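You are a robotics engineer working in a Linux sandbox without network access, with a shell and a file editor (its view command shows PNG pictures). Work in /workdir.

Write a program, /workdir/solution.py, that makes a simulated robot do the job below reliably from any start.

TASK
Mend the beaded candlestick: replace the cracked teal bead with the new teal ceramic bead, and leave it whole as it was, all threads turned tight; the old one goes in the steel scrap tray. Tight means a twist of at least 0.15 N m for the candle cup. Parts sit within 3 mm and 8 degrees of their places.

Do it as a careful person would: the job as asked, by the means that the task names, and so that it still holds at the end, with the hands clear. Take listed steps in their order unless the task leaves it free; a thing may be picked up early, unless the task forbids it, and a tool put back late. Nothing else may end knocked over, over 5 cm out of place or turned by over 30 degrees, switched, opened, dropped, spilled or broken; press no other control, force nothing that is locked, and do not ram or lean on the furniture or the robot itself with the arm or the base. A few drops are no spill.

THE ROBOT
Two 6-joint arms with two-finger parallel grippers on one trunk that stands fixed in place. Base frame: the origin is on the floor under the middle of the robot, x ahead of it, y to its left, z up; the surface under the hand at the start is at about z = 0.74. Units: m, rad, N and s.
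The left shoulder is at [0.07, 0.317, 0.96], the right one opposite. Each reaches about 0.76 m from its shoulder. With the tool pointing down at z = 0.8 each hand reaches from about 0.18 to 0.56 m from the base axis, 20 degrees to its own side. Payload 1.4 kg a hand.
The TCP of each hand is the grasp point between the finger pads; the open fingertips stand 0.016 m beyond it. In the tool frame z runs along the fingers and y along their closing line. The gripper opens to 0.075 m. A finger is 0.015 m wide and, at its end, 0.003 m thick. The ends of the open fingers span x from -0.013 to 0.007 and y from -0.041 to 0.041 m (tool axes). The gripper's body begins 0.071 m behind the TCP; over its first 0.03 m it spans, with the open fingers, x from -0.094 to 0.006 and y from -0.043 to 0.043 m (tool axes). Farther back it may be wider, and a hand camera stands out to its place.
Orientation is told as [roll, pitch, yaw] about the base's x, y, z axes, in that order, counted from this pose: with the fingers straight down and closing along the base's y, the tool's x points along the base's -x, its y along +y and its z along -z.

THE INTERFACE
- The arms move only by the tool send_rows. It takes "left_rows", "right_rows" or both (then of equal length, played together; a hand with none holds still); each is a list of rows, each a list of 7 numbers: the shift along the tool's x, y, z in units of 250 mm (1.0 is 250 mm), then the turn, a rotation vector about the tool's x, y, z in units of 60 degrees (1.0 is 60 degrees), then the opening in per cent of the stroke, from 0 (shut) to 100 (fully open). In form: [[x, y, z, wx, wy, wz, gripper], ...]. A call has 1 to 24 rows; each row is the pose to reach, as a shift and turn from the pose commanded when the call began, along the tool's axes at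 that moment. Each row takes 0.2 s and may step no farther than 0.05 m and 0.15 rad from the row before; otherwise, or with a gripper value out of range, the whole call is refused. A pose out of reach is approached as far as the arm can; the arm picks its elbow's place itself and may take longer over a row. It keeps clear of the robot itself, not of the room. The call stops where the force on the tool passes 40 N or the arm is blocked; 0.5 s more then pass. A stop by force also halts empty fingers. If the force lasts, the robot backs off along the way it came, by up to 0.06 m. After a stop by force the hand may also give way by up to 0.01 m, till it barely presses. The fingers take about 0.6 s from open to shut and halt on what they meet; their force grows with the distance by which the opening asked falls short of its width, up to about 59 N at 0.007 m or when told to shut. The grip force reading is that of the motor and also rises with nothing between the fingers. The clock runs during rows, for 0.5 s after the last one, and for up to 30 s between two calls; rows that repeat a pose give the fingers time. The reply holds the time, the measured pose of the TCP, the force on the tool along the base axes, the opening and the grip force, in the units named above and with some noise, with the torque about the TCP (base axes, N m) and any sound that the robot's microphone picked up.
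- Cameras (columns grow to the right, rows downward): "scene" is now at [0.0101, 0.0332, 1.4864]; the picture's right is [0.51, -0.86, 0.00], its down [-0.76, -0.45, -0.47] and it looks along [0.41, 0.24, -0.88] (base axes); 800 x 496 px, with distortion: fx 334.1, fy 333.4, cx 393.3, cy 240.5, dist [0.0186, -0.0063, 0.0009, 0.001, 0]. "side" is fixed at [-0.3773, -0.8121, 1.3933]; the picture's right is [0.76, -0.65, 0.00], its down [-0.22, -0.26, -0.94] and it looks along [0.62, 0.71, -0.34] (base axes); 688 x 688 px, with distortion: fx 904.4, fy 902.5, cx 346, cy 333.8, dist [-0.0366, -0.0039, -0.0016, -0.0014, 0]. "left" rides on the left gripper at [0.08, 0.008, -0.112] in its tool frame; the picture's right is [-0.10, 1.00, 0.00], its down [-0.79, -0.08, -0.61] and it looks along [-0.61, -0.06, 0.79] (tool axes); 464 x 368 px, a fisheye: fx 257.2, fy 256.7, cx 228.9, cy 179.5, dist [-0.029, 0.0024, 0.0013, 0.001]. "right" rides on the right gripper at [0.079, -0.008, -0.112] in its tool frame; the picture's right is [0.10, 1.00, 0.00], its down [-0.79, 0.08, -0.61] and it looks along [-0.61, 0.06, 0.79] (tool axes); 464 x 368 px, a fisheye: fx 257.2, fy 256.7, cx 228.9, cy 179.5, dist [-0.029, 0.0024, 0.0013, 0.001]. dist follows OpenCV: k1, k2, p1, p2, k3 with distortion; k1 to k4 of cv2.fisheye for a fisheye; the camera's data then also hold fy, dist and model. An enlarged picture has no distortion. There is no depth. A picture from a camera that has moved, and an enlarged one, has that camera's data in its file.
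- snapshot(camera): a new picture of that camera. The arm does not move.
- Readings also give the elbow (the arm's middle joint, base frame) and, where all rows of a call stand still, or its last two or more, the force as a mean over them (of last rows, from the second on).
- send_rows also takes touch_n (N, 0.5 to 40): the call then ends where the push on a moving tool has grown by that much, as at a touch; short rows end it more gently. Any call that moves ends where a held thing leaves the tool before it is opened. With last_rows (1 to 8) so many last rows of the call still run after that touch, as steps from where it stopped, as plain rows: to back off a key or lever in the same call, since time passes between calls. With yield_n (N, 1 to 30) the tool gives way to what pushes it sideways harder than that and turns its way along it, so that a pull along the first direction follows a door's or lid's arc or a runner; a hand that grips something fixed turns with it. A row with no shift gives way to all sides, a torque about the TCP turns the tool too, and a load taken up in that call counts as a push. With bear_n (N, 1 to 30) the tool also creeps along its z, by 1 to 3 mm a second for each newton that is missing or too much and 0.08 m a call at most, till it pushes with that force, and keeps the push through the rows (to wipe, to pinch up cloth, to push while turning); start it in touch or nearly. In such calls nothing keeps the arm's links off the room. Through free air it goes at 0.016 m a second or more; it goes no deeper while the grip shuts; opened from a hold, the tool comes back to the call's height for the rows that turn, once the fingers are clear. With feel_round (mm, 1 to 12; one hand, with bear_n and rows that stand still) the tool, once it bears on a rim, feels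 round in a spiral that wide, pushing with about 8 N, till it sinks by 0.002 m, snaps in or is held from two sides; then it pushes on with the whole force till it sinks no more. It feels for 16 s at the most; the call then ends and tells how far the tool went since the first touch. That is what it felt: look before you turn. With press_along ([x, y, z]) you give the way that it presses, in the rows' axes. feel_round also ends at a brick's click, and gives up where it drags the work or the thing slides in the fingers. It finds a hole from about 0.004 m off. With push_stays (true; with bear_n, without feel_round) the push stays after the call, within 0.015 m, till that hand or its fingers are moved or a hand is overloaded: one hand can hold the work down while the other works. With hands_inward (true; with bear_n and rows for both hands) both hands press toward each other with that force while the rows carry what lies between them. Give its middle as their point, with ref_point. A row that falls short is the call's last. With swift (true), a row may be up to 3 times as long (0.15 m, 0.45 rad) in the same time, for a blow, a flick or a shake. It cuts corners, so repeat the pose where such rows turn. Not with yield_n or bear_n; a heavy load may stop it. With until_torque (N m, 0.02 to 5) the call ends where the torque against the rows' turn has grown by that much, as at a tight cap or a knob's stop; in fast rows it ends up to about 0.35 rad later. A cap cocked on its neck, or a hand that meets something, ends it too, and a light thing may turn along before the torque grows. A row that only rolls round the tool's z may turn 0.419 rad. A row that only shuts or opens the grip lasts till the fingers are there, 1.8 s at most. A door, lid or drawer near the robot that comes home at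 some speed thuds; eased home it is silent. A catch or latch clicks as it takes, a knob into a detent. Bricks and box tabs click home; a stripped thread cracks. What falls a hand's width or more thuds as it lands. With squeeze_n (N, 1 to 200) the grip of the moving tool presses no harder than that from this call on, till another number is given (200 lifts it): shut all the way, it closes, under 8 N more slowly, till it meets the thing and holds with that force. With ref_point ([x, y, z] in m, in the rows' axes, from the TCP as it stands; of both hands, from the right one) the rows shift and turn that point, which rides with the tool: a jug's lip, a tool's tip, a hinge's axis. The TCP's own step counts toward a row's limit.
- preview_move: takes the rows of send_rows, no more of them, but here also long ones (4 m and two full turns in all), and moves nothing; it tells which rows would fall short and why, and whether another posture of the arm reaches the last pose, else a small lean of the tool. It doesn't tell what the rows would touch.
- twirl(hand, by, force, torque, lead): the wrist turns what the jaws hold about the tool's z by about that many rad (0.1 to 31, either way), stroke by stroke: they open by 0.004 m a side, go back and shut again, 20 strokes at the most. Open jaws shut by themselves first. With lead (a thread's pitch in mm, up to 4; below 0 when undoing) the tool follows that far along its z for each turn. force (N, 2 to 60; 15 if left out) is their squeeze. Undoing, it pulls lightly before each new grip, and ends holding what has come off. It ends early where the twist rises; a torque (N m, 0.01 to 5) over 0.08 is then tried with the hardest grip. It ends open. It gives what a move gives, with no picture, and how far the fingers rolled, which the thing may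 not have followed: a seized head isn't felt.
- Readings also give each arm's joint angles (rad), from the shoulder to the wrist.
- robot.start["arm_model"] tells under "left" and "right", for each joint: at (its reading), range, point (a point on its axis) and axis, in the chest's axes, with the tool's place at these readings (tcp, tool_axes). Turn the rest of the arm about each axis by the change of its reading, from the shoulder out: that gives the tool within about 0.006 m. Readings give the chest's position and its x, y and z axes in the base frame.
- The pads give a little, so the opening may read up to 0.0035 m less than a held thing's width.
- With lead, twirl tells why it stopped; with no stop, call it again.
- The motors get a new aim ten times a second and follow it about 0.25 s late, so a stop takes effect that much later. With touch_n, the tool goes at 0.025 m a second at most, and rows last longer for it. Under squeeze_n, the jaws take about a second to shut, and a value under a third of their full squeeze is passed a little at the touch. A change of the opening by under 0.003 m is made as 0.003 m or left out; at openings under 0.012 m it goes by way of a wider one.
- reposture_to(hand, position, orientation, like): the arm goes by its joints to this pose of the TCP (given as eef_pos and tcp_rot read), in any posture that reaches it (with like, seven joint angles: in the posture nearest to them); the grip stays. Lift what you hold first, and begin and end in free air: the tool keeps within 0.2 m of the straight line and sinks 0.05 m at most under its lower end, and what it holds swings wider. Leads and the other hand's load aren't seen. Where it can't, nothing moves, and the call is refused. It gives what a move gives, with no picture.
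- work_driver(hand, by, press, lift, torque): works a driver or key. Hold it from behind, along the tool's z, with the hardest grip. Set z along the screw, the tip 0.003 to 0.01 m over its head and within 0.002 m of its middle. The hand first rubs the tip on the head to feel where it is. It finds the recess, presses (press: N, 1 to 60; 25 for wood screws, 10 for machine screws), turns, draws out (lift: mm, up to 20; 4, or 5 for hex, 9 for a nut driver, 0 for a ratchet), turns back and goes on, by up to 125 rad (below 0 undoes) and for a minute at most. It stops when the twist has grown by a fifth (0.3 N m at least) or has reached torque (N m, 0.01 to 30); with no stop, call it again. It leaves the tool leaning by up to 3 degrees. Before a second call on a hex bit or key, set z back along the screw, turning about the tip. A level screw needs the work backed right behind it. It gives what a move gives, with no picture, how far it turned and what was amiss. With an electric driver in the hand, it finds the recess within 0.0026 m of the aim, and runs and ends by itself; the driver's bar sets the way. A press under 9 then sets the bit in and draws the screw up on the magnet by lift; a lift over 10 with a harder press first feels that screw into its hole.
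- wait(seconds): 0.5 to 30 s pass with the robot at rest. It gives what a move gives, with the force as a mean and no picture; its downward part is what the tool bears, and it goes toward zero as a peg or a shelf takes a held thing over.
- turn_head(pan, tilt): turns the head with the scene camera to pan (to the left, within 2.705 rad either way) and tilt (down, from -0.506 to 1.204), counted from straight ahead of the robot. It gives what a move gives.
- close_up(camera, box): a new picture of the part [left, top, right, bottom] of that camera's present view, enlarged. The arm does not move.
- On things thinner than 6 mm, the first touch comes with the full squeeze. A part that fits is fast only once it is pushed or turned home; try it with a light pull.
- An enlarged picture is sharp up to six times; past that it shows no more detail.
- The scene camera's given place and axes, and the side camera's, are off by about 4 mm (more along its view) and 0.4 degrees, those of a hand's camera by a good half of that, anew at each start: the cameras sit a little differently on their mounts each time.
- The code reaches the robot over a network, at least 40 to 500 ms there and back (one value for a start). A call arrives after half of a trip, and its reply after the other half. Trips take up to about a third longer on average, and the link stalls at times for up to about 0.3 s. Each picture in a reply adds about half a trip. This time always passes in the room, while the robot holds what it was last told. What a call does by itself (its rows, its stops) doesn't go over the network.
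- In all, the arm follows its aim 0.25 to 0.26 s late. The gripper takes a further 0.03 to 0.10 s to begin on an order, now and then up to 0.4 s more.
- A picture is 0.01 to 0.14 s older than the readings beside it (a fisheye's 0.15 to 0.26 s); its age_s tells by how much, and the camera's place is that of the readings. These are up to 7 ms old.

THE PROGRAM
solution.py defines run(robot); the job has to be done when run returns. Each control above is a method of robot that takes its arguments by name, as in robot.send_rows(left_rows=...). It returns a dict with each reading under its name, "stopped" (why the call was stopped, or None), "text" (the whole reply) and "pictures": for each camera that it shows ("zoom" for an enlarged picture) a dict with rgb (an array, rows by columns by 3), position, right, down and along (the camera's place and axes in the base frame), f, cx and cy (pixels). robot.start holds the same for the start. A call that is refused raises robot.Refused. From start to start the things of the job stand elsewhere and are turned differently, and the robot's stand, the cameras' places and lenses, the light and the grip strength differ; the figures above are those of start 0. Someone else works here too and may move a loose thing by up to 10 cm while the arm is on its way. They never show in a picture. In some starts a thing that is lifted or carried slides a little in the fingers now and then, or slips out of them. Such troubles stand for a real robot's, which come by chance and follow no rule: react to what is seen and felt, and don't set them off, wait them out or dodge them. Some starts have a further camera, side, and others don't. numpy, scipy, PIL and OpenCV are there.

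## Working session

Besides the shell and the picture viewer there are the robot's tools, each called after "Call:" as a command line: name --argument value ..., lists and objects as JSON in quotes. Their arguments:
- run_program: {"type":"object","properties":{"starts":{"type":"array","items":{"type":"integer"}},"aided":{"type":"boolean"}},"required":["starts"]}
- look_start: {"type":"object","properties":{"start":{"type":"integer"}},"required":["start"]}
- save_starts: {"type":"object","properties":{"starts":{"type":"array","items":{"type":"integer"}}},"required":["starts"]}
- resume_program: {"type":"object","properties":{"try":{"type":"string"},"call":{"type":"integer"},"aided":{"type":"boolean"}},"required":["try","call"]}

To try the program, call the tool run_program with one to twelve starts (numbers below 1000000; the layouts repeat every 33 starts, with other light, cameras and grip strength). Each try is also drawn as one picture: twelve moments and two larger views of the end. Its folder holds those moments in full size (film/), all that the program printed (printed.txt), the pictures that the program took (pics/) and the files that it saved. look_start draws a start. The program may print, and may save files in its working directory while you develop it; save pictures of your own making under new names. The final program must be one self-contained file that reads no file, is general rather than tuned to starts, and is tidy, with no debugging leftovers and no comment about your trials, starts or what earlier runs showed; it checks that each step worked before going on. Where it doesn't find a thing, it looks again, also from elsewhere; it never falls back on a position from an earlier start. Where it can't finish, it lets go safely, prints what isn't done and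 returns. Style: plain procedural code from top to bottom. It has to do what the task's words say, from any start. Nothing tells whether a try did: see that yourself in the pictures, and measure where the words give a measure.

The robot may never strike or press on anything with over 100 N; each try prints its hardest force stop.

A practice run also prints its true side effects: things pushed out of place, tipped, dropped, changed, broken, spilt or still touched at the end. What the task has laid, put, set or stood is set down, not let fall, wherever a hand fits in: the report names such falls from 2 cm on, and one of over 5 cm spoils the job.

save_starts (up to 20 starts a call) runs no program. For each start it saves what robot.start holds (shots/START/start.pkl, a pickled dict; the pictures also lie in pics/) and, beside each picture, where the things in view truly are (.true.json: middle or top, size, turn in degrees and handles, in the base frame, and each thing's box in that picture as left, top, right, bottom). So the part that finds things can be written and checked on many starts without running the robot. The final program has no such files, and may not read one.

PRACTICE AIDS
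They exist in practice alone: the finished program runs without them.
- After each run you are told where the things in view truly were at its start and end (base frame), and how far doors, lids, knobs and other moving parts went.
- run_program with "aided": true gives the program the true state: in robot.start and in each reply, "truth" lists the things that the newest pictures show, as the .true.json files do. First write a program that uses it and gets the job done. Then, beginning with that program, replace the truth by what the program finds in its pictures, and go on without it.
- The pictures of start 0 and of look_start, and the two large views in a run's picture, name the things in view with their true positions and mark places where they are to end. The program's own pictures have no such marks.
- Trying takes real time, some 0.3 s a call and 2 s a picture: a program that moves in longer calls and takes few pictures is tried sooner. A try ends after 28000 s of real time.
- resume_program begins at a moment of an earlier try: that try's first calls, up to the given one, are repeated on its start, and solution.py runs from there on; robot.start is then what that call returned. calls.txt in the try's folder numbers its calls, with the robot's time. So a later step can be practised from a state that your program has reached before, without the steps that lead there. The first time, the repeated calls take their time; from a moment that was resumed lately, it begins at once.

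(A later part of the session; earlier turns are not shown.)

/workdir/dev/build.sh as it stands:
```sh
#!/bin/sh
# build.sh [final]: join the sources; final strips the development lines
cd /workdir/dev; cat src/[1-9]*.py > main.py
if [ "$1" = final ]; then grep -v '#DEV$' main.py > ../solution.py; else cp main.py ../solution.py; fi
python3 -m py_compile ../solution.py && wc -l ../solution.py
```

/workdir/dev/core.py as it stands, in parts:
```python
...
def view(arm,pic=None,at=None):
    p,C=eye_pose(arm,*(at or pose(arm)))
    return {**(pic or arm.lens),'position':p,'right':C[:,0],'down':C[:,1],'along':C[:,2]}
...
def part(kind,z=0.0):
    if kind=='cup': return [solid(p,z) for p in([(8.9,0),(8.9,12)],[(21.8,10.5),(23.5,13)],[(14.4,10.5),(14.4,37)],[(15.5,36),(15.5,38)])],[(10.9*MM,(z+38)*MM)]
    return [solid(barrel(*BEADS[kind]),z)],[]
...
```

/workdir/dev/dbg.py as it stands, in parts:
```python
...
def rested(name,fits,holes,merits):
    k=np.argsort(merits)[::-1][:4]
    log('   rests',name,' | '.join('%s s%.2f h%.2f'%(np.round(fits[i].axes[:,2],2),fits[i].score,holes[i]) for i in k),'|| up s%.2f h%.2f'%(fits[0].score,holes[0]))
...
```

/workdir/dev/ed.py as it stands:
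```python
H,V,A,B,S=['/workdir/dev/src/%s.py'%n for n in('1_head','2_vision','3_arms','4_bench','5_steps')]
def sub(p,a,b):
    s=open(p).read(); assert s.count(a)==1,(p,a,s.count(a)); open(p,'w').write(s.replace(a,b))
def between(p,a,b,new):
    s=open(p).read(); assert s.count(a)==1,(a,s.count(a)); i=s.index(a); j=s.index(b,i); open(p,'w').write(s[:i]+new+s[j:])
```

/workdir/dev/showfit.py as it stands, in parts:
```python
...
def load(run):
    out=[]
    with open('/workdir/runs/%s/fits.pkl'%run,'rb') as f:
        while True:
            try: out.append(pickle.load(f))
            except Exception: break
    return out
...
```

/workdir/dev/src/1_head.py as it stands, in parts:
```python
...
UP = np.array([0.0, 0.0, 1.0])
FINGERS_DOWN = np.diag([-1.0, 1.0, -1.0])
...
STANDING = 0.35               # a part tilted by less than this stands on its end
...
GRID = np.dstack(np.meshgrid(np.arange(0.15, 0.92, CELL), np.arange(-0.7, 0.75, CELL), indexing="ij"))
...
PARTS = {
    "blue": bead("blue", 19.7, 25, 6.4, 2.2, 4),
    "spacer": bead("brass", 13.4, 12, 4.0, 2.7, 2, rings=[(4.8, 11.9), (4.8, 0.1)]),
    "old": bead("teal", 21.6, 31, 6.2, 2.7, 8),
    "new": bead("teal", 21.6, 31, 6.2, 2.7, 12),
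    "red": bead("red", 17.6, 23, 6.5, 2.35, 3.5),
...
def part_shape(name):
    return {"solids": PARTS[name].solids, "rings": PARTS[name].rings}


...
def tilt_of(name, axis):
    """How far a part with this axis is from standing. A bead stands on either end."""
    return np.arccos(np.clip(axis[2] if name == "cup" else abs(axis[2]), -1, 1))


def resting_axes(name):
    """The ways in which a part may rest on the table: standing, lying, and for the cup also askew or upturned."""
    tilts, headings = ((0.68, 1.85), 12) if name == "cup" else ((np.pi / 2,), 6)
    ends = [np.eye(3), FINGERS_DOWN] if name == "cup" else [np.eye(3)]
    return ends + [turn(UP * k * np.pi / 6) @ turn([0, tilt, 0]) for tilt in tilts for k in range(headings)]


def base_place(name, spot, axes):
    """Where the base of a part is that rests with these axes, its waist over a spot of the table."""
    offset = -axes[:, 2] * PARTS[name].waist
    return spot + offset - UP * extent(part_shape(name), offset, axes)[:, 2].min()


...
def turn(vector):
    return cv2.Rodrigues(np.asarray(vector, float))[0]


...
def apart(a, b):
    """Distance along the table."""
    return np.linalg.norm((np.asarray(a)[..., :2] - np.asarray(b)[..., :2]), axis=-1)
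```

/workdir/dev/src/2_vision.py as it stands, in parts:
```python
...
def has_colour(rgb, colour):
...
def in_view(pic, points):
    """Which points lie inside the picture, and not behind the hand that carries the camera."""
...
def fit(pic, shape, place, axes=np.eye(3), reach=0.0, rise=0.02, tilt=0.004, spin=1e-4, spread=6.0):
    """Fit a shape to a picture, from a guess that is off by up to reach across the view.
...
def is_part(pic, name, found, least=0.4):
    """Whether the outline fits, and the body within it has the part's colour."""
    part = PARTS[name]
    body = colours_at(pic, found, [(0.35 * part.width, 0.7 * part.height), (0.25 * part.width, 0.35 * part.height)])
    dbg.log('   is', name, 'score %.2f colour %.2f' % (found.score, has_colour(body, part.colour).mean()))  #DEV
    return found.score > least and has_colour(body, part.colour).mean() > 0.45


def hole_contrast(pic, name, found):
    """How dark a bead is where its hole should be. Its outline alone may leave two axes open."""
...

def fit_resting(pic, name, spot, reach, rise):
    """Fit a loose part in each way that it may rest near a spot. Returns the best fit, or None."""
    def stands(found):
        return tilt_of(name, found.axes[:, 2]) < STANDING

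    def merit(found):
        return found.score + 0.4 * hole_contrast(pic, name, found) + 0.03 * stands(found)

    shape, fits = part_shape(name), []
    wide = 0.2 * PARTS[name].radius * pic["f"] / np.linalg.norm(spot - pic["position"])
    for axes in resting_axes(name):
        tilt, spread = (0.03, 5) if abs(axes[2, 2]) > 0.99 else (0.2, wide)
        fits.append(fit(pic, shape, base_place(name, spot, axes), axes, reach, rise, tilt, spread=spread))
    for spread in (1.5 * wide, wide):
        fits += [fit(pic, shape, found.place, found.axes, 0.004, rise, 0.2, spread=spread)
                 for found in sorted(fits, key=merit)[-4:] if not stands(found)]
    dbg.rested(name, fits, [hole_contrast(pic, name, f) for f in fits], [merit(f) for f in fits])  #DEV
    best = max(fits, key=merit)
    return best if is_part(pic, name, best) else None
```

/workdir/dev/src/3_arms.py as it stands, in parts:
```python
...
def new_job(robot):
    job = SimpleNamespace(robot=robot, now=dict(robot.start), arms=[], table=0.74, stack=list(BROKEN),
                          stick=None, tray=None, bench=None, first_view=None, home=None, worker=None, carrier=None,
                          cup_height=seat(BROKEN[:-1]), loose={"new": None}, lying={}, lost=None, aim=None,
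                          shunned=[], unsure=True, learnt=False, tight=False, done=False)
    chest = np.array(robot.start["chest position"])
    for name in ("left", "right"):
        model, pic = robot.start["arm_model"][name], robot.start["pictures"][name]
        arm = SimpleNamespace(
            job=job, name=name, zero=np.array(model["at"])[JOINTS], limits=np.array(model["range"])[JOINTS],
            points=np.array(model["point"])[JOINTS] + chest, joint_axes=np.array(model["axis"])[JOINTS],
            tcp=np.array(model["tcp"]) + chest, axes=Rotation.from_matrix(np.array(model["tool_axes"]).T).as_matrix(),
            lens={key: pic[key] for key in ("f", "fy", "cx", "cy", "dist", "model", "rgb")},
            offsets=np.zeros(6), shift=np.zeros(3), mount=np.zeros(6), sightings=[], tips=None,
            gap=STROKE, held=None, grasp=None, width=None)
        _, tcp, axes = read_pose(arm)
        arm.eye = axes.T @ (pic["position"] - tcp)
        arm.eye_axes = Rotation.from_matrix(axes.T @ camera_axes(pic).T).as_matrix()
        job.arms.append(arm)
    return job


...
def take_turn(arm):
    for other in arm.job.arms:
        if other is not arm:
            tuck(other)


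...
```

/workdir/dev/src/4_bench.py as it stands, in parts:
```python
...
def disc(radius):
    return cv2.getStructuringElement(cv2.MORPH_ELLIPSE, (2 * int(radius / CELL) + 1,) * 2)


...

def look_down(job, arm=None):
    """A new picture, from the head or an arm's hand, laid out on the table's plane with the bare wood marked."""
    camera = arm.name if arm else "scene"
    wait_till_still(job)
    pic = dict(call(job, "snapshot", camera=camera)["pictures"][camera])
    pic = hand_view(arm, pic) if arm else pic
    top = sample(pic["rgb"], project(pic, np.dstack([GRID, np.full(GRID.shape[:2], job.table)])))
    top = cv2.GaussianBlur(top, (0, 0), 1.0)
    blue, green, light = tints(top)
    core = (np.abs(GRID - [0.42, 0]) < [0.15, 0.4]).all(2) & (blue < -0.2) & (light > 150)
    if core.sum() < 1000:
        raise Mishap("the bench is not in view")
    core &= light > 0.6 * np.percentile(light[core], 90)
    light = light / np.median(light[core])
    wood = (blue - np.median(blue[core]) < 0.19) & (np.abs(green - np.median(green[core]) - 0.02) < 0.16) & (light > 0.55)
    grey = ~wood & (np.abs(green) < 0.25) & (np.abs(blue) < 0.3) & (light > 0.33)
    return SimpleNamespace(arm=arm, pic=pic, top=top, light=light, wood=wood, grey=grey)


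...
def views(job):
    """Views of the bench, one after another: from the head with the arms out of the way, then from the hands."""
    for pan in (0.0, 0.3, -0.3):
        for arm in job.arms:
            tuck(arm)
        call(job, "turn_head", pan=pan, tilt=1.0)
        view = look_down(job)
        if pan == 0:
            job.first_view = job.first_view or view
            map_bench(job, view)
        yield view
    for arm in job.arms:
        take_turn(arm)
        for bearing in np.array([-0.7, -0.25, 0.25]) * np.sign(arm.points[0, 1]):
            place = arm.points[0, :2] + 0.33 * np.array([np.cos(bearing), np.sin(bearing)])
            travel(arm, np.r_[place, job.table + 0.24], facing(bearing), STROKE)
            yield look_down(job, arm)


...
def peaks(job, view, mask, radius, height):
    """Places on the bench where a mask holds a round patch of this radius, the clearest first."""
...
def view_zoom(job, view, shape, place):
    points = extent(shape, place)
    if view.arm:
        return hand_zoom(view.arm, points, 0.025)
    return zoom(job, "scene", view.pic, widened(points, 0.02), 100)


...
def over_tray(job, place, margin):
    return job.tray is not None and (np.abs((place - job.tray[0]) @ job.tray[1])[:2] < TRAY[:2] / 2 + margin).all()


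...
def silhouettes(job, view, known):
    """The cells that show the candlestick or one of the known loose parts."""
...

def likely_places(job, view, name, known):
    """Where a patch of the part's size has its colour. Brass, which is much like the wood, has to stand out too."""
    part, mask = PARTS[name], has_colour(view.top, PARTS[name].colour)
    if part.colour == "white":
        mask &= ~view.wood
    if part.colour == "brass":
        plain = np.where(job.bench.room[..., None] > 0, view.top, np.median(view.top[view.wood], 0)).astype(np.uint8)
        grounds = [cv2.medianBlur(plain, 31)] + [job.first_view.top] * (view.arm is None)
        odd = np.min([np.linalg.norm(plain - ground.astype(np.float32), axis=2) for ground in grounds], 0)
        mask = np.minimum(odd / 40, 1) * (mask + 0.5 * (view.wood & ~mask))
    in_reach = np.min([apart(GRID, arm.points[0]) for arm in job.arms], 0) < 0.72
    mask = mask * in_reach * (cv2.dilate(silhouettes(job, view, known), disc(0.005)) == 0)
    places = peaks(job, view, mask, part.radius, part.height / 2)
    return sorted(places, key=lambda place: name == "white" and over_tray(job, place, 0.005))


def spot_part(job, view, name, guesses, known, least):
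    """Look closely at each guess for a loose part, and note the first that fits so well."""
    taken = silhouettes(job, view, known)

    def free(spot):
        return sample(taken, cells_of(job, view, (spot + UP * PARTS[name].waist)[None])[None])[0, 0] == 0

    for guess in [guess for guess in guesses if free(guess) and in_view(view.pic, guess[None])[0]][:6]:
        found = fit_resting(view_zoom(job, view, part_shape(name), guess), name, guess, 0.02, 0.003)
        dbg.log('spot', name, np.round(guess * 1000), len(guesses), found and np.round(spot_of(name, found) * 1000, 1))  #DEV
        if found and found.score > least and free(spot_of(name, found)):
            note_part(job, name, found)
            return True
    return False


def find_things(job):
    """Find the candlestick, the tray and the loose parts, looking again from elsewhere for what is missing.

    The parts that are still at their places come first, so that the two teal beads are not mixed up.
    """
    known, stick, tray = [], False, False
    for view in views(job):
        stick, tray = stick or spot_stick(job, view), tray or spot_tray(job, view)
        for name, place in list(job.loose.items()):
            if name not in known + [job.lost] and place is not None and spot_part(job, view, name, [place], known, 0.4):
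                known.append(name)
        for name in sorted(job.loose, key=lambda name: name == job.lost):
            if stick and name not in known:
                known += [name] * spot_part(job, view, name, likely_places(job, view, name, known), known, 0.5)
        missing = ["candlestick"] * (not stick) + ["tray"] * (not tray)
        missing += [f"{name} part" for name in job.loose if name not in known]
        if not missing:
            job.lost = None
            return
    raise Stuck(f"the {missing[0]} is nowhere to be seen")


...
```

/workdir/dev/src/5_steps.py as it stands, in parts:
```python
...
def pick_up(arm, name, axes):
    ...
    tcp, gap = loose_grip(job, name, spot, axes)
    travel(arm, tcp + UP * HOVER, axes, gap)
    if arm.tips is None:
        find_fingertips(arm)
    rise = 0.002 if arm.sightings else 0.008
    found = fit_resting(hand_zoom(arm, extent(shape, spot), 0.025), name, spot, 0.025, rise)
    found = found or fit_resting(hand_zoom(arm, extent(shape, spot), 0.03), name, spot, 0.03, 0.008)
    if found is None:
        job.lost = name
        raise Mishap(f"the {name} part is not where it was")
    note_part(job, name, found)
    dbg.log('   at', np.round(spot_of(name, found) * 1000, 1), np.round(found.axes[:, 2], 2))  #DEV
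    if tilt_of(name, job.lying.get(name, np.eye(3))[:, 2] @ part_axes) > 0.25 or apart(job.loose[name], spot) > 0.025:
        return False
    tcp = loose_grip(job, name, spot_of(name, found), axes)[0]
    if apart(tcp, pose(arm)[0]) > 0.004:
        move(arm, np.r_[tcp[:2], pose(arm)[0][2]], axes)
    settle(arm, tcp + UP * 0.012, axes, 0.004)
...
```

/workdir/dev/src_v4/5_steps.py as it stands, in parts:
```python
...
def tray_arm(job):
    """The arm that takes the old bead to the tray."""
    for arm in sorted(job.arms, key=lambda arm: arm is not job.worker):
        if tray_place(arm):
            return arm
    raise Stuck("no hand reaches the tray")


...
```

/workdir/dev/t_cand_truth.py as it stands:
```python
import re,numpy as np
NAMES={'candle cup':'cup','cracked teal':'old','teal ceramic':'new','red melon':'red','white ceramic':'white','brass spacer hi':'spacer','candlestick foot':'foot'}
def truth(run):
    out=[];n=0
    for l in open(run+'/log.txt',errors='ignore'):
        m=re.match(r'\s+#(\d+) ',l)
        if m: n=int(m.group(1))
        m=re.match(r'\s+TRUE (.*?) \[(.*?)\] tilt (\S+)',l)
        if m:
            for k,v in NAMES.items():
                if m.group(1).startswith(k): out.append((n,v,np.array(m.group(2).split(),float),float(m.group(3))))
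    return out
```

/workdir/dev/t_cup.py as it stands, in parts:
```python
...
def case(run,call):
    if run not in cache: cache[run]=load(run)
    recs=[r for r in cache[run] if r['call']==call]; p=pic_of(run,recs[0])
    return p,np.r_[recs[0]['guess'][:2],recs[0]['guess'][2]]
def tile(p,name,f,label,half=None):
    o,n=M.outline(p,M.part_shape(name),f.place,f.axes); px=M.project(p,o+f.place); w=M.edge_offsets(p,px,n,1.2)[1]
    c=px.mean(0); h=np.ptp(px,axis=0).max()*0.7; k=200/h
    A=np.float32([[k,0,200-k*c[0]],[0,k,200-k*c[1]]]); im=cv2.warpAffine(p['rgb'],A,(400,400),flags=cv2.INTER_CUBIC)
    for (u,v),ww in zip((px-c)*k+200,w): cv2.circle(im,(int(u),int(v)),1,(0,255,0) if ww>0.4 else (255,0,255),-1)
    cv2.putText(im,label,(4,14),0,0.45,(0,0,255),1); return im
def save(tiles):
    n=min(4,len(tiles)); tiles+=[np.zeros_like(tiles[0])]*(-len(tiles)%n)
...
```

View /workdir/dev/m.png

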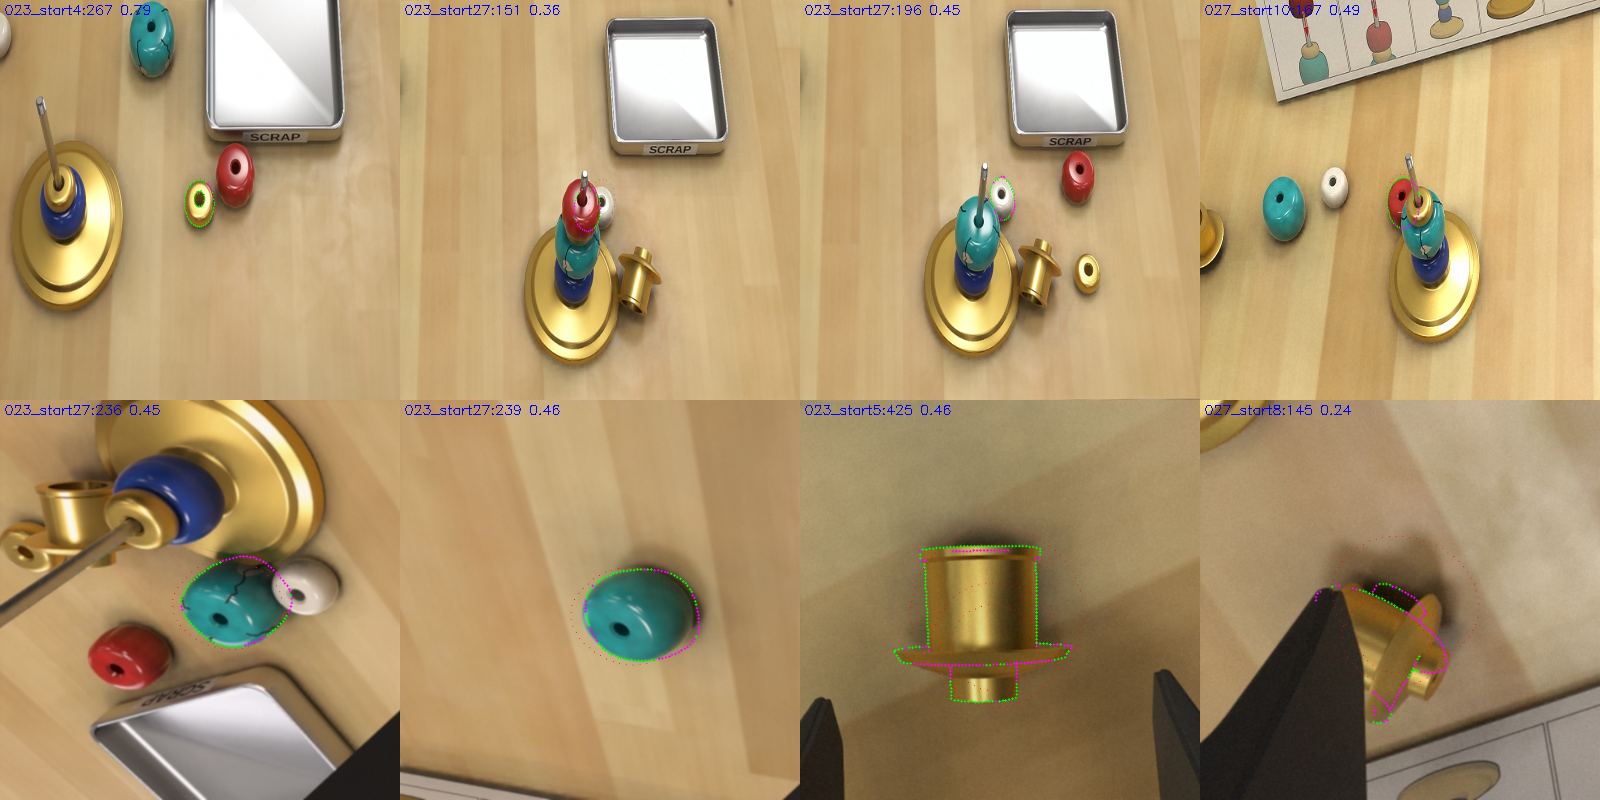

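```bash
cd /workdir; cat > /tmp/e5.py <<'EOF'
import sys; sys.path.insert(0,'/workdir/dev')
from ed import *
s=open(V).read(); i=s.index('def fit_resting(')
open(V,'w').write(s[:i]+'''def fit_resting(pic, name, spot, reach, rise):
    """Fit a loose part in each way that it may rest near a spot. Returns the best fit, or None."""
    def stands(found):
        return tilt_of(name, found.axes[:, 2]) < STANDING

    def merit(found):
        return found.score + 0.4 * hole_contrast(pic, name, found) + 0.03 * stands(found)

    def tried(axes):
        tilt, spread = (0.03, 5) if abs(axes[2, 2]) > 0.99 else (0.2, wide)
        return fit(pic, shape, base_place(name, spot, axes), axes, reach, rise, tilt, spread=spread)

    shape, wide = part_shape(name), 0.2 * PARTS[name].radius * pic["f"] / np.linalg.norm(spot - pic["position"])
    fits = [tried(axes) for axes in resting_axes(name)]
    if name != "cup" and 0.3 < max(found.score for found in fits) < 0.5:   # it may lean on something
        fits += [tried(axes) for axes in tilted_axes(0.8, 12)]
    for spread in (1.5 * wide, wide):
        fits += [fit(pic, shape, found.place, found.axes, 0.004, rise, 0.2, spread=spread)
                 for found in sorted(fits, key=merit)[-4:] if not stands(found)]
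    dbg.rested(name, fits, [hole_contrast(pic, name, f) for f in fits], [merit(f) for f in fits])  #DEV
    best = max(fits, key=merit)
    return best if is_part(pic, name, best) else None


''')
between(H,'def resting_axes(','def base_place(','''def tilted_axes(tilt, count):
    return [turn(UP * k * np.pi / 6) @ turn([0, tilt, 0]) for k in range(count)]


def resting_axes(name):
    """The ways in which a part may rest on the table: standing, lying, and for the cup also askew or upturned."""
    if name == "cup":
        return [np.eye(3), FINGERS_DOWN] + tilted_axes(0.68, 12) + tilted_axes(1.85, 12)
    return [np.eye(3)] + tilted_axes(np.pi / 2, 6)


''')
sub(V,'has_colour(body, part.colour).mean() > 0.45','has_colour(body, part.colour).mean() > 0.3')
sub(B,'''    for guess in [guess for guess in guesses if free(guess) and in_view(view.pic, guess[None])[0]][:6]:
        found = fit_resting(view_zoom(job, view, part_shape(name), guess), name, guess, 0.02, 0.003)
''','''    rise = 0.012 if view.arm and not view.arm.sightings else 0.003
    for guess in [guess for guess in guesses if free(guess) and in_view(view.pic, guess[None])[0]][:6]:
        found = fit_resting(view_zoom(job, view, part_shape(name), guess), name, guess, 0.02, rise)
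        doubt = 0.08 * any(apart(guess, place) < 0.025 for place in job.in_vain)
''')
sub(B,'found.score > least and free','found.score > least + doubt and free')
sub(B,'''    for arm in job.arms:
        take_turn(arm)
        for bearing''','''    for arm in sorted(job.arms, key=lambda arm: arm is not job.worker):
        take_turn(arm)
        for bearing''')
sub(S,'''        job.lost = name
        raise''','''        job.lost, job.in_vain = name, job.in_vain + [spot]
        raise''')
sub(A,'shunned=[], unsure=True','shunned=[], in_vain=[], unsure=True')
EOF
python3 /tmp/e5.py; sh dev/build.sh; time python3 dev/t_rests.py runs/023_start27 runs/023_start4 runs/027_start27 runs/027_start8 runs/027_start11
```

```text
1617 ../solution.py
283
true 71 time 1.189237193589497
023_start27:151 white head old 0.36 new 0.52 col 1 tilt 86 true 0.0 miss 26
023_start27:196 white head old 0.45 new 0.50 col 1 tilt 48 true 0.0 miss 15
023_start27:236 old hand old 0.45 new 0.37 col 1 tilt 0 true 180.0 miss 18
023_start27:239 old hand old 0.46 new 0.36 col 1 tilt 0 true 0.0 miss 28
027_start27:146 white head old 0.42 new 0.59 col 1 tilt 46 true 112.0 miss 12
027_start27:156 white head old 0.41 new 0.57 col 1 tilt 45 true 112.0 miss 11
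027_start27:162 white head old 0.38 new 0.60 col 1 tilt 47 true 112.0 miss 11
027_start27:179 white hand old 0.41 new 0.63 col 1 tilt 40 true 112.0 miss 20
027_start27:196 white hand old 0.25 new 0.30 col 1 tilt 85 true 112.0 miss 6
027_start8:145 cup hand old 0.24 new 0.27 col 1 tilt 171 true 107.0 miss 9
027_start8:162 cup hand old 0.23 new 0.51 col 1 tilt 110 true 107.0 miss 17
false 212
023_start27:153 white head old 0.43 new 0.53 col 1 tilt 45 true None miss None
023_start27:222 spacer head old 0.40 new 0.45 col 1 tilt 85 true None miss None
023_start27:259 old hand old 0.69 new 0.69 col 1 tilt 0 true None miss None
023_start4:205 spacer head old 0.39 new 0.46 col 1 tilt 85 true None miss None
023_start4:526 cup head old 0.22 new 0.63 col 1 tilt 41 true None miss None
027_start27:147 white head old 0.38 new 0.47 col 1 tilt 46 true None miss None
027_start27:157 white head old 0.38 new 0.48 col 1 tilt 46 true None miss None
027_start27:163 white head old 0.30 new 0.45 col 1 tilt 47 true None miss None
027_start27:170 white hand old 0.36 new 0.68 col 1 tilt 44 true None miss None
027_start27:171 white hand old 0.35 new 0.56 col 1 tilt 45 true None miss None
027_start27:203 white hand old 0.32 new 0.55 col 1 tilt 49 true None miss None
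real	2m50.814s
user	5m34.466s
sys	0m1.318s
```

```bash
cd /workdir; cat > dev/showrest.py <<'EOF'
import sys,pickle,types; sys.path.insert(0,'/workdir/dev')
from t_cup import *
res={(r['run'],r['call']):r for r in pickle.load(open('/workdir/dev/rests.pkl','rb'))}; tiles=[]
for a in sys.argv[1:]:
    run,call=a.split(':'); r=res[run,int(call)]; p,_=case(run,int(call))
    tiles.append(tile(p,r['name'],types.SimpleNamespace(place=r['place'],axes=r['axes']),'%s %.2f'%(a,r['new'])))
save(tiles)
EOF
python3 dev/showrest.py 027_start27:170 027_start27:171 027_start27:203 023_start27:153 027_start27:147 027_start27:179 023_start4:526 023_start27:151
```

```text
(no output)
```

View /workdir/dev/m.png

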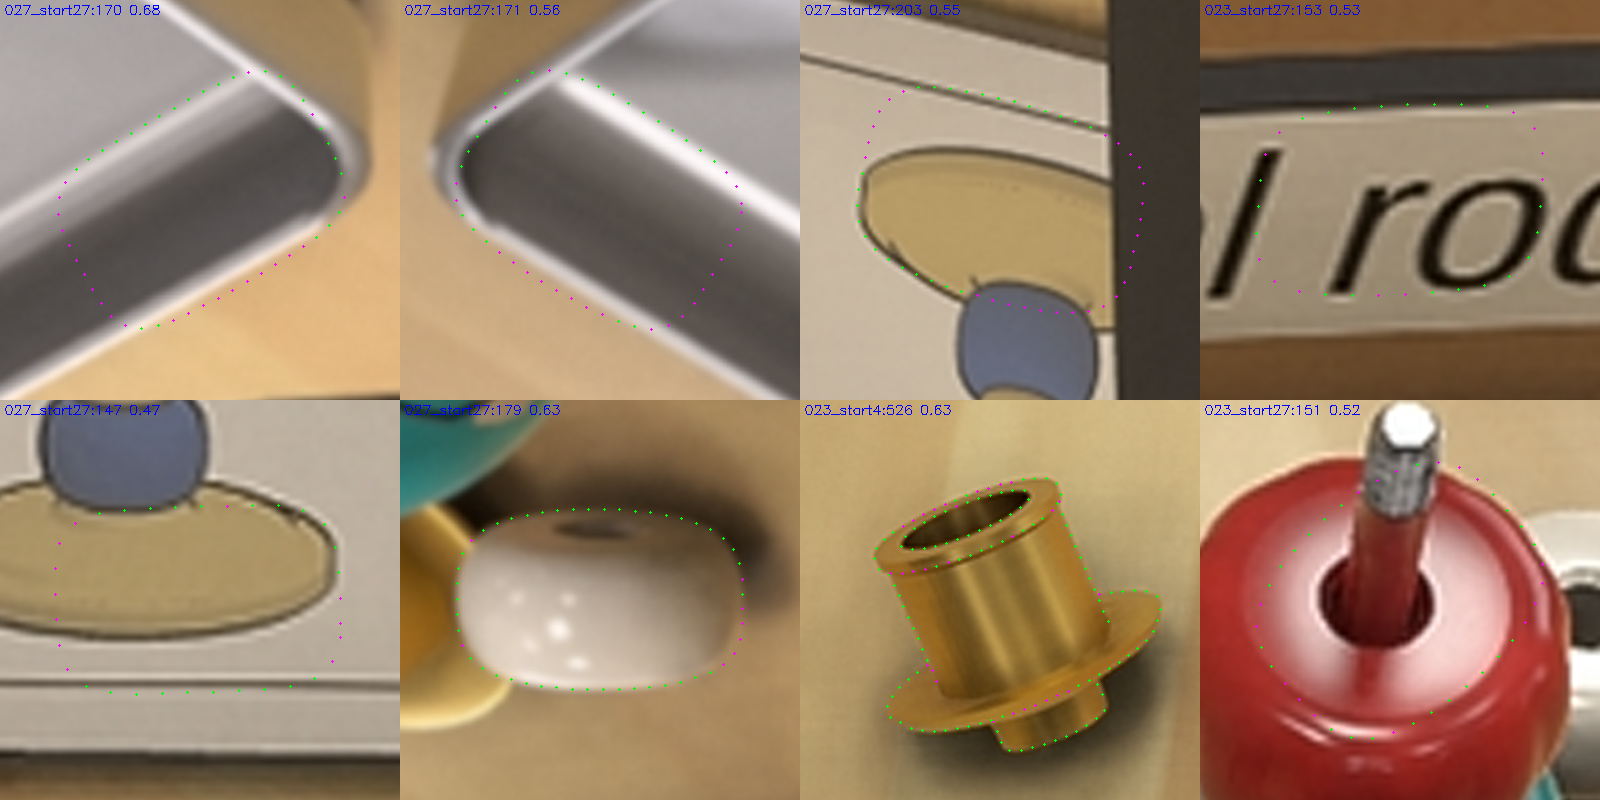

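```bash
cd /workdir; cat > /tmp/e6.py <<'EOF'
import sys; sys.path.insert(0,'/workdir/dev')
from ed import *
sub(V,'''    if name != "cup" and 0.3 < max(found.score for found in fits) < 0.5:   # it may lean on something
        fits += [tried(axes) for axes in tilted_axes(0.8, 12)]
''','')
between(B,'def likely_places(','def spot_part(','''def likely_places(job, view, name, known):
    """Where a patch of the part's size has its colour and, as the head sees it, was not there at first."""
    part, mask = PARTS[name], has_colour(view.top, PARTS[name].colour)
    if part.colour == "white":
        mask &= ~view.wood
    if part.colour == "brass":   # much like the wood, so it has to stand out from it
        plain = np.where(job.bench.room[..., None] > 0, view.top, np.median(view.top[view.wood], 0)).astype(np.uint8)
        mask = (mask + 0.5 * (view.wood & ~mask)) * unlike(plain, cv2.medianBlur(plain, 31))
    if view.arm is None and job.loose[name] is not None:
        mask = mask * unlike(view.top, job.first_view.top)
    in_reach = np.min([apart(GRID, arm.points[0]) for arm in job.arms], 0) < 0.72
    mask = mask * in_reach * (cv2.dilate(silhouettes(job, view, known), disc(0.005)) == 0)
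    places = peaks(job, view, mask, part.radius, part.height / 2)
    places = sorted(places, key=lambda place: name == "white" and over_tray(job, place, 0.005))[:5]
    return places + [job.loose[name]] * (job.loose[name] is not None)


''')
sub(B,'def look_down(','''def unlike(image, other):
    """How much two pictures differ in each cell, from 0 to 1."""
    return np.minimum(np.linalg.norm(image.astype(np.float32) - other, axis=2) / 40, 1)


def look_down(''')
sub(B,'in_view(view.pic, guess[None])[0]][:6]:','in_view(view.pic, guess[None])[0]]:')
sub(B,'''            if stick and name not in known:
                known += [name] * spot_part(job, view, name, likely_places(job, view, name, known), known, 0.5)
''','''            if stick and name not in known:
                guesses = likely_places(job, view, name, known)
                known += [name] * spot_part(job, view, name, guesses, known, 0.5 if view.arm else 0.4)
''')
sub(V,'''    def tried(axes):
        tilt, spread = (0.03, 5) if abs(axes[2, 2]) > 0.99 else (0.2, wide)
        return fit(pic, shape, base_place(name, spot, axes), axes, reach, rise, tilt, spread=spread)

    shape, wide = part_shape(name), 0.2 * PARTS[name].radius * pic["f"] / np.linalg.norm(spot - pic["position"])
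    fits = [tried(axes) for axes in resting_axes(name)]
''','''    shape, fits = part_shape(name), []
    wide = 0.2 * PARTS[name].radius * pic["f"] / np.linalg.norm(spot - pic["position"])
    for axes in resting_axes(name):
        tilt, spread = (0.03, 5) if abs(axes[2, 2]) > 0.99 else (0.2, wide)
        fits.append(fit(pic, shape, base_place(name, spot, axes), axes, reach, rise, tilt, spread=spread))
''')
EOF
python3 /tmp/e6.py; sh dev/build.sh; python3 dev/t_cand.py runs/023_* runs/027_* | grep -E " [1-9X]/"
```

```text
1621 ../solution.py
runs/023_start0 114 0.0 new 0/1 | cup 1/2
runs/023_start0 156 0.0 new 0/1 | red 0/2 | white 0/3 | cup 2/3
runs/023_start0 199 0.0 new 0/1 | spacer 0/6 | red 0/2 | white 0/2 | cup 2/3 | old 0/2
runs/023_start27 147 -0.0 new 0/1 | white 1/2 | cup 0/3
runs/023_start27 229 -0.3 new 0/4 | spacer 0/6 | red 0/2 | white 0/6 | cup 0/5 | old 1/2
runs/023_start4 142 0.3 new 0/2 | white 1/6 | cup 0/3
runs/023_start4 175 0.3 new 0/2 | red 0/2 | white 1/6 | cup 0/3
runs/023_start4 211 0.3 new 0/2 | spacer 0/6 | red 0/2 | white 1/6 | cup 0/2
runs/023_start4 348 0.3 spacer 0/6 | red 0/2 | white 1/6 | cup 0/3 | old 0/3
runs/027_start10 123 0.0 new 1/2 | cup 0/4
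runs/027_start10 142 0.0 new 1/2 | white 0/2 | cup 0/5
runs/027_start10 162 0.0 new 1/2 | red 0/2 | white 0/3 | cup 0/4
runs/027_start10 186 0.0 new 1/2 | spacer 0/6 | red 0/2 | white 0/2 | cup 0/4
runs/027_start10 195 0.3 new 1/2 | spacer 0/6 | red 0/2 | white 0/6 | cup 0/5
runs/027_start10 215 0.0 new 1/2 | spacer 0/6 | red 0/2 | white 0/6 | cup 0/4 | old 0/2
runs/027_start10 273 0.0 new 1/2 | spacer 0/6 | red 0/2 | white 0/6 | cup 0/4 | old 0/2
runs/027_start10 288 0.0 new 1/2 | spacer 0/6 | red 0/2 | white 0/6 | cup 0/4 | old 0/2
runs/027_start10 624 0.0 new 1/2 | spacer 0/6 | red 0/2 | white 0/6 | cup 0/4 | old 0/2
runs/027_start10 1192 0.0 new 3/4 | spacer 0/6 | red 0/2 | white 0/6 | cup 0/5 | old 0/2
runs/027_start12 173 0.0 new 0/1 | spacer 5/6 | red 0/2 | white 0/2 | cup 0/3
runs/027_start12 196 0.0 new 0/1 | spacer 5/6 | red 0/2 | white 0/2 | cup 0/4 | old 0/2
runs/027_start12 250 0.0 new 0/2 | spacer 5/6 | red 0/2 | white 0/4 | cup 0/3 | old 0/2
runs/027_start27 142 -0.0 new 0/1 | white 1/2 | cup 0/3
runs/027_start27 153 0.3 new 0/2 | white 0/6 | cup 3/4
runs/027_start27 161 -0.3 new 0/2 | white 5/6 | cup 0/4
```

```bash
cd /workdir; cat > /tmp/e7.py <<'EOF'
import sys; sys.path.insert(0,'/workdir/dev')
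from ed import *
sub(B,'    for view in views(job):\n','    for count, view in enumerate(views(job)):\n')
sub(B,'0.5 if view.arm else 0.4)','0.5 if count else 0.4)')
EOF
python3 /tmp/e7.py; sh dev/build.sh; grep -a "TRUE brass spacer hi\|^spot spacer" runs/027_start12/log.txt | head -12; grep -a -B8 -A3 "fell short" runs/027_start12/log.txt runs/027_start27/log.txt | cut -c1-330
```

```text
1621 ../solution.py
      TRUE brass spacer hi [0.411 0.155 0.836] tilt 0 yaw -125.0
      TRUE brass spacer hi [0.394 0.23  0.746] tilt 0 yaw -121.0
spot spacer [380. 223. 739.] 8 [384.4 223.4 738.8]
spot spacer [384. 223. 739.] 1 [384.4 223.4 738.8]
spot spacer [384. 223. 739.] 1 [384.4 223.5 738.8]
      TRUE brass spacer hi [0.351 0.251 0.806] tilt 0 yaw -164.0
      TRUE brass spacer hi [0.353 0.252 0.746] tilt 0 yaw -164.0
      TRUE brass spacer hi [0.408 0.152 0.916] tilt 0 yaw 161.0
      TRUE brass spacer hi [0.41  0.154 0.904] tilt 1 yaw 160.0
      TRUE brass spacer hi [0.41  0.154 0.89 ] tilt 0 yaw 160.0
      TRUE brass spacer hi [0.41  0.154 0.836] tilt 0 yaw 160.0
runs/027_start12/log.txt-   is cup score 0.57 colour 1.00
runs/027_start12/log.txt-   stick [403.7 148.  738.5] 0.61
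runs/027_start12/log.txt-   over [-0.5 -0.5  0.8]
runs/027_start12/log.txt-    #101 t215 l p[402.8 147.  944.2] e[-0.3 -0.1  0.3] a0.1 y79 F[ 0  0 -2] Tz0.04 g28.0/53   
runs/027_start12/log.txt-== set cup left [330.  65. 739.] [-0.72  0.  ]
runs/027_start12/log.txt-    #102 t217 l p[339.   74.1 945.8] e[9.  9.1 1.6] a4.6 y79 F[-3  2 -1] Tz-0.04 g28.0/54   
runs/027_start12/log.txt-    #103 t219 l p[336.1  72.2 916.8] e[ 6.1  7.2 30.4] a0.1 y78 F[1 0 0] Tz0.01 g28.0/54   
runs/027_start12/log.txt-  TEXT ['left hand out of reach, approached as far as the arm can: row 3 (row 3: joint 6 at its end (1 is at the shoulder); short by 0.016 m and 0.017 rad)', "left joints allow a turn about the tool's z of: [4.189, 0.0]"]
runs/027_start12/log.txt:!! MISHAP the hand fell short of its aim
runs/027_start12/log.txt-== set cup left [330.  65. 739.] [-0.72  0.  ]
runs/027_start12/log.txt-    #104 t224 l p[331.2  64.6 891.6] e[ 1.2 -0.4 -0.2] a0.3 y-41 F[-1  0  0] Tz0.01 g28.0/54   
runs/027_start12/log.txt-    #105 t226 l p[329.2  64.9 832.1] e[-0.8 -0.1  0.2] a0.2 y-41 F[1 0 1] Tz0.02 g28.0/54   
--
runs/027_start27/log.txt-   is cup score 0.65 colour 1.00
runs/027_start27/log.txt-   stick [375.6 -86.7 742.1] 0.63
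runs/027_start27/log.txt-   over [ 0.1 -1.  -1.3]
runs/027_start27/log.txt-    #110 t219 r p[375.9 -87.  947.5] e[0.4 0.6 1.6] a0.1 y137 F[4 2 0] Tz-0.06 g28.5/46   
runs/027_start27/log.txt-== set cup right [ 420. -190.  741.] [0.3 0. ]
runs/027_start27/log.txt-    #111 t221 r p[ 413.2 -177.3  948.1] e[-6.8 12.7  0.6] a2.9 y137 F[-2 -1  0] Tz-0.03 g28.5/46   
runs/027_start27/log.txt-    #112 t223 r p[ 414.7 -182.2  898.1] e[-5.3  7.8 49.9] a0.1 y136 F[0 0 0] Tz0.00 g28.5/46   
runs/027_start27/log.txt-  TEXT ['right hand out of reach, approached as far as the arm can: row 4 (row 4: joint 6 at its end (1 is at the shoulder); short by 0.018 m and 0.017 rad)', "right joints allow a turn about the tool's z of: [4.189, 0.0]"]
runs/027_start27/log.txt:!! MISHAP the hand fell short of its aim
runs/027_start27/log.txt-== set cup right [ 420. -190.  741.] [0.3 0. ]
runs/027_start27/log.txt-    #113 t229 r p[ 422.1 -188.1  913.4] e[2.1 1.9 0.4] a0.4 y17 F[0 0 0] Tz0.00 g28.5/46   
runs/027_start27/log.txt-    #114 t230 r p[ 418.  -188.5  832.4] e[-2.   1.5 -1.5] a0.3 y17 F[-1  0 -1] Tz0.01 g28.5/46   
```

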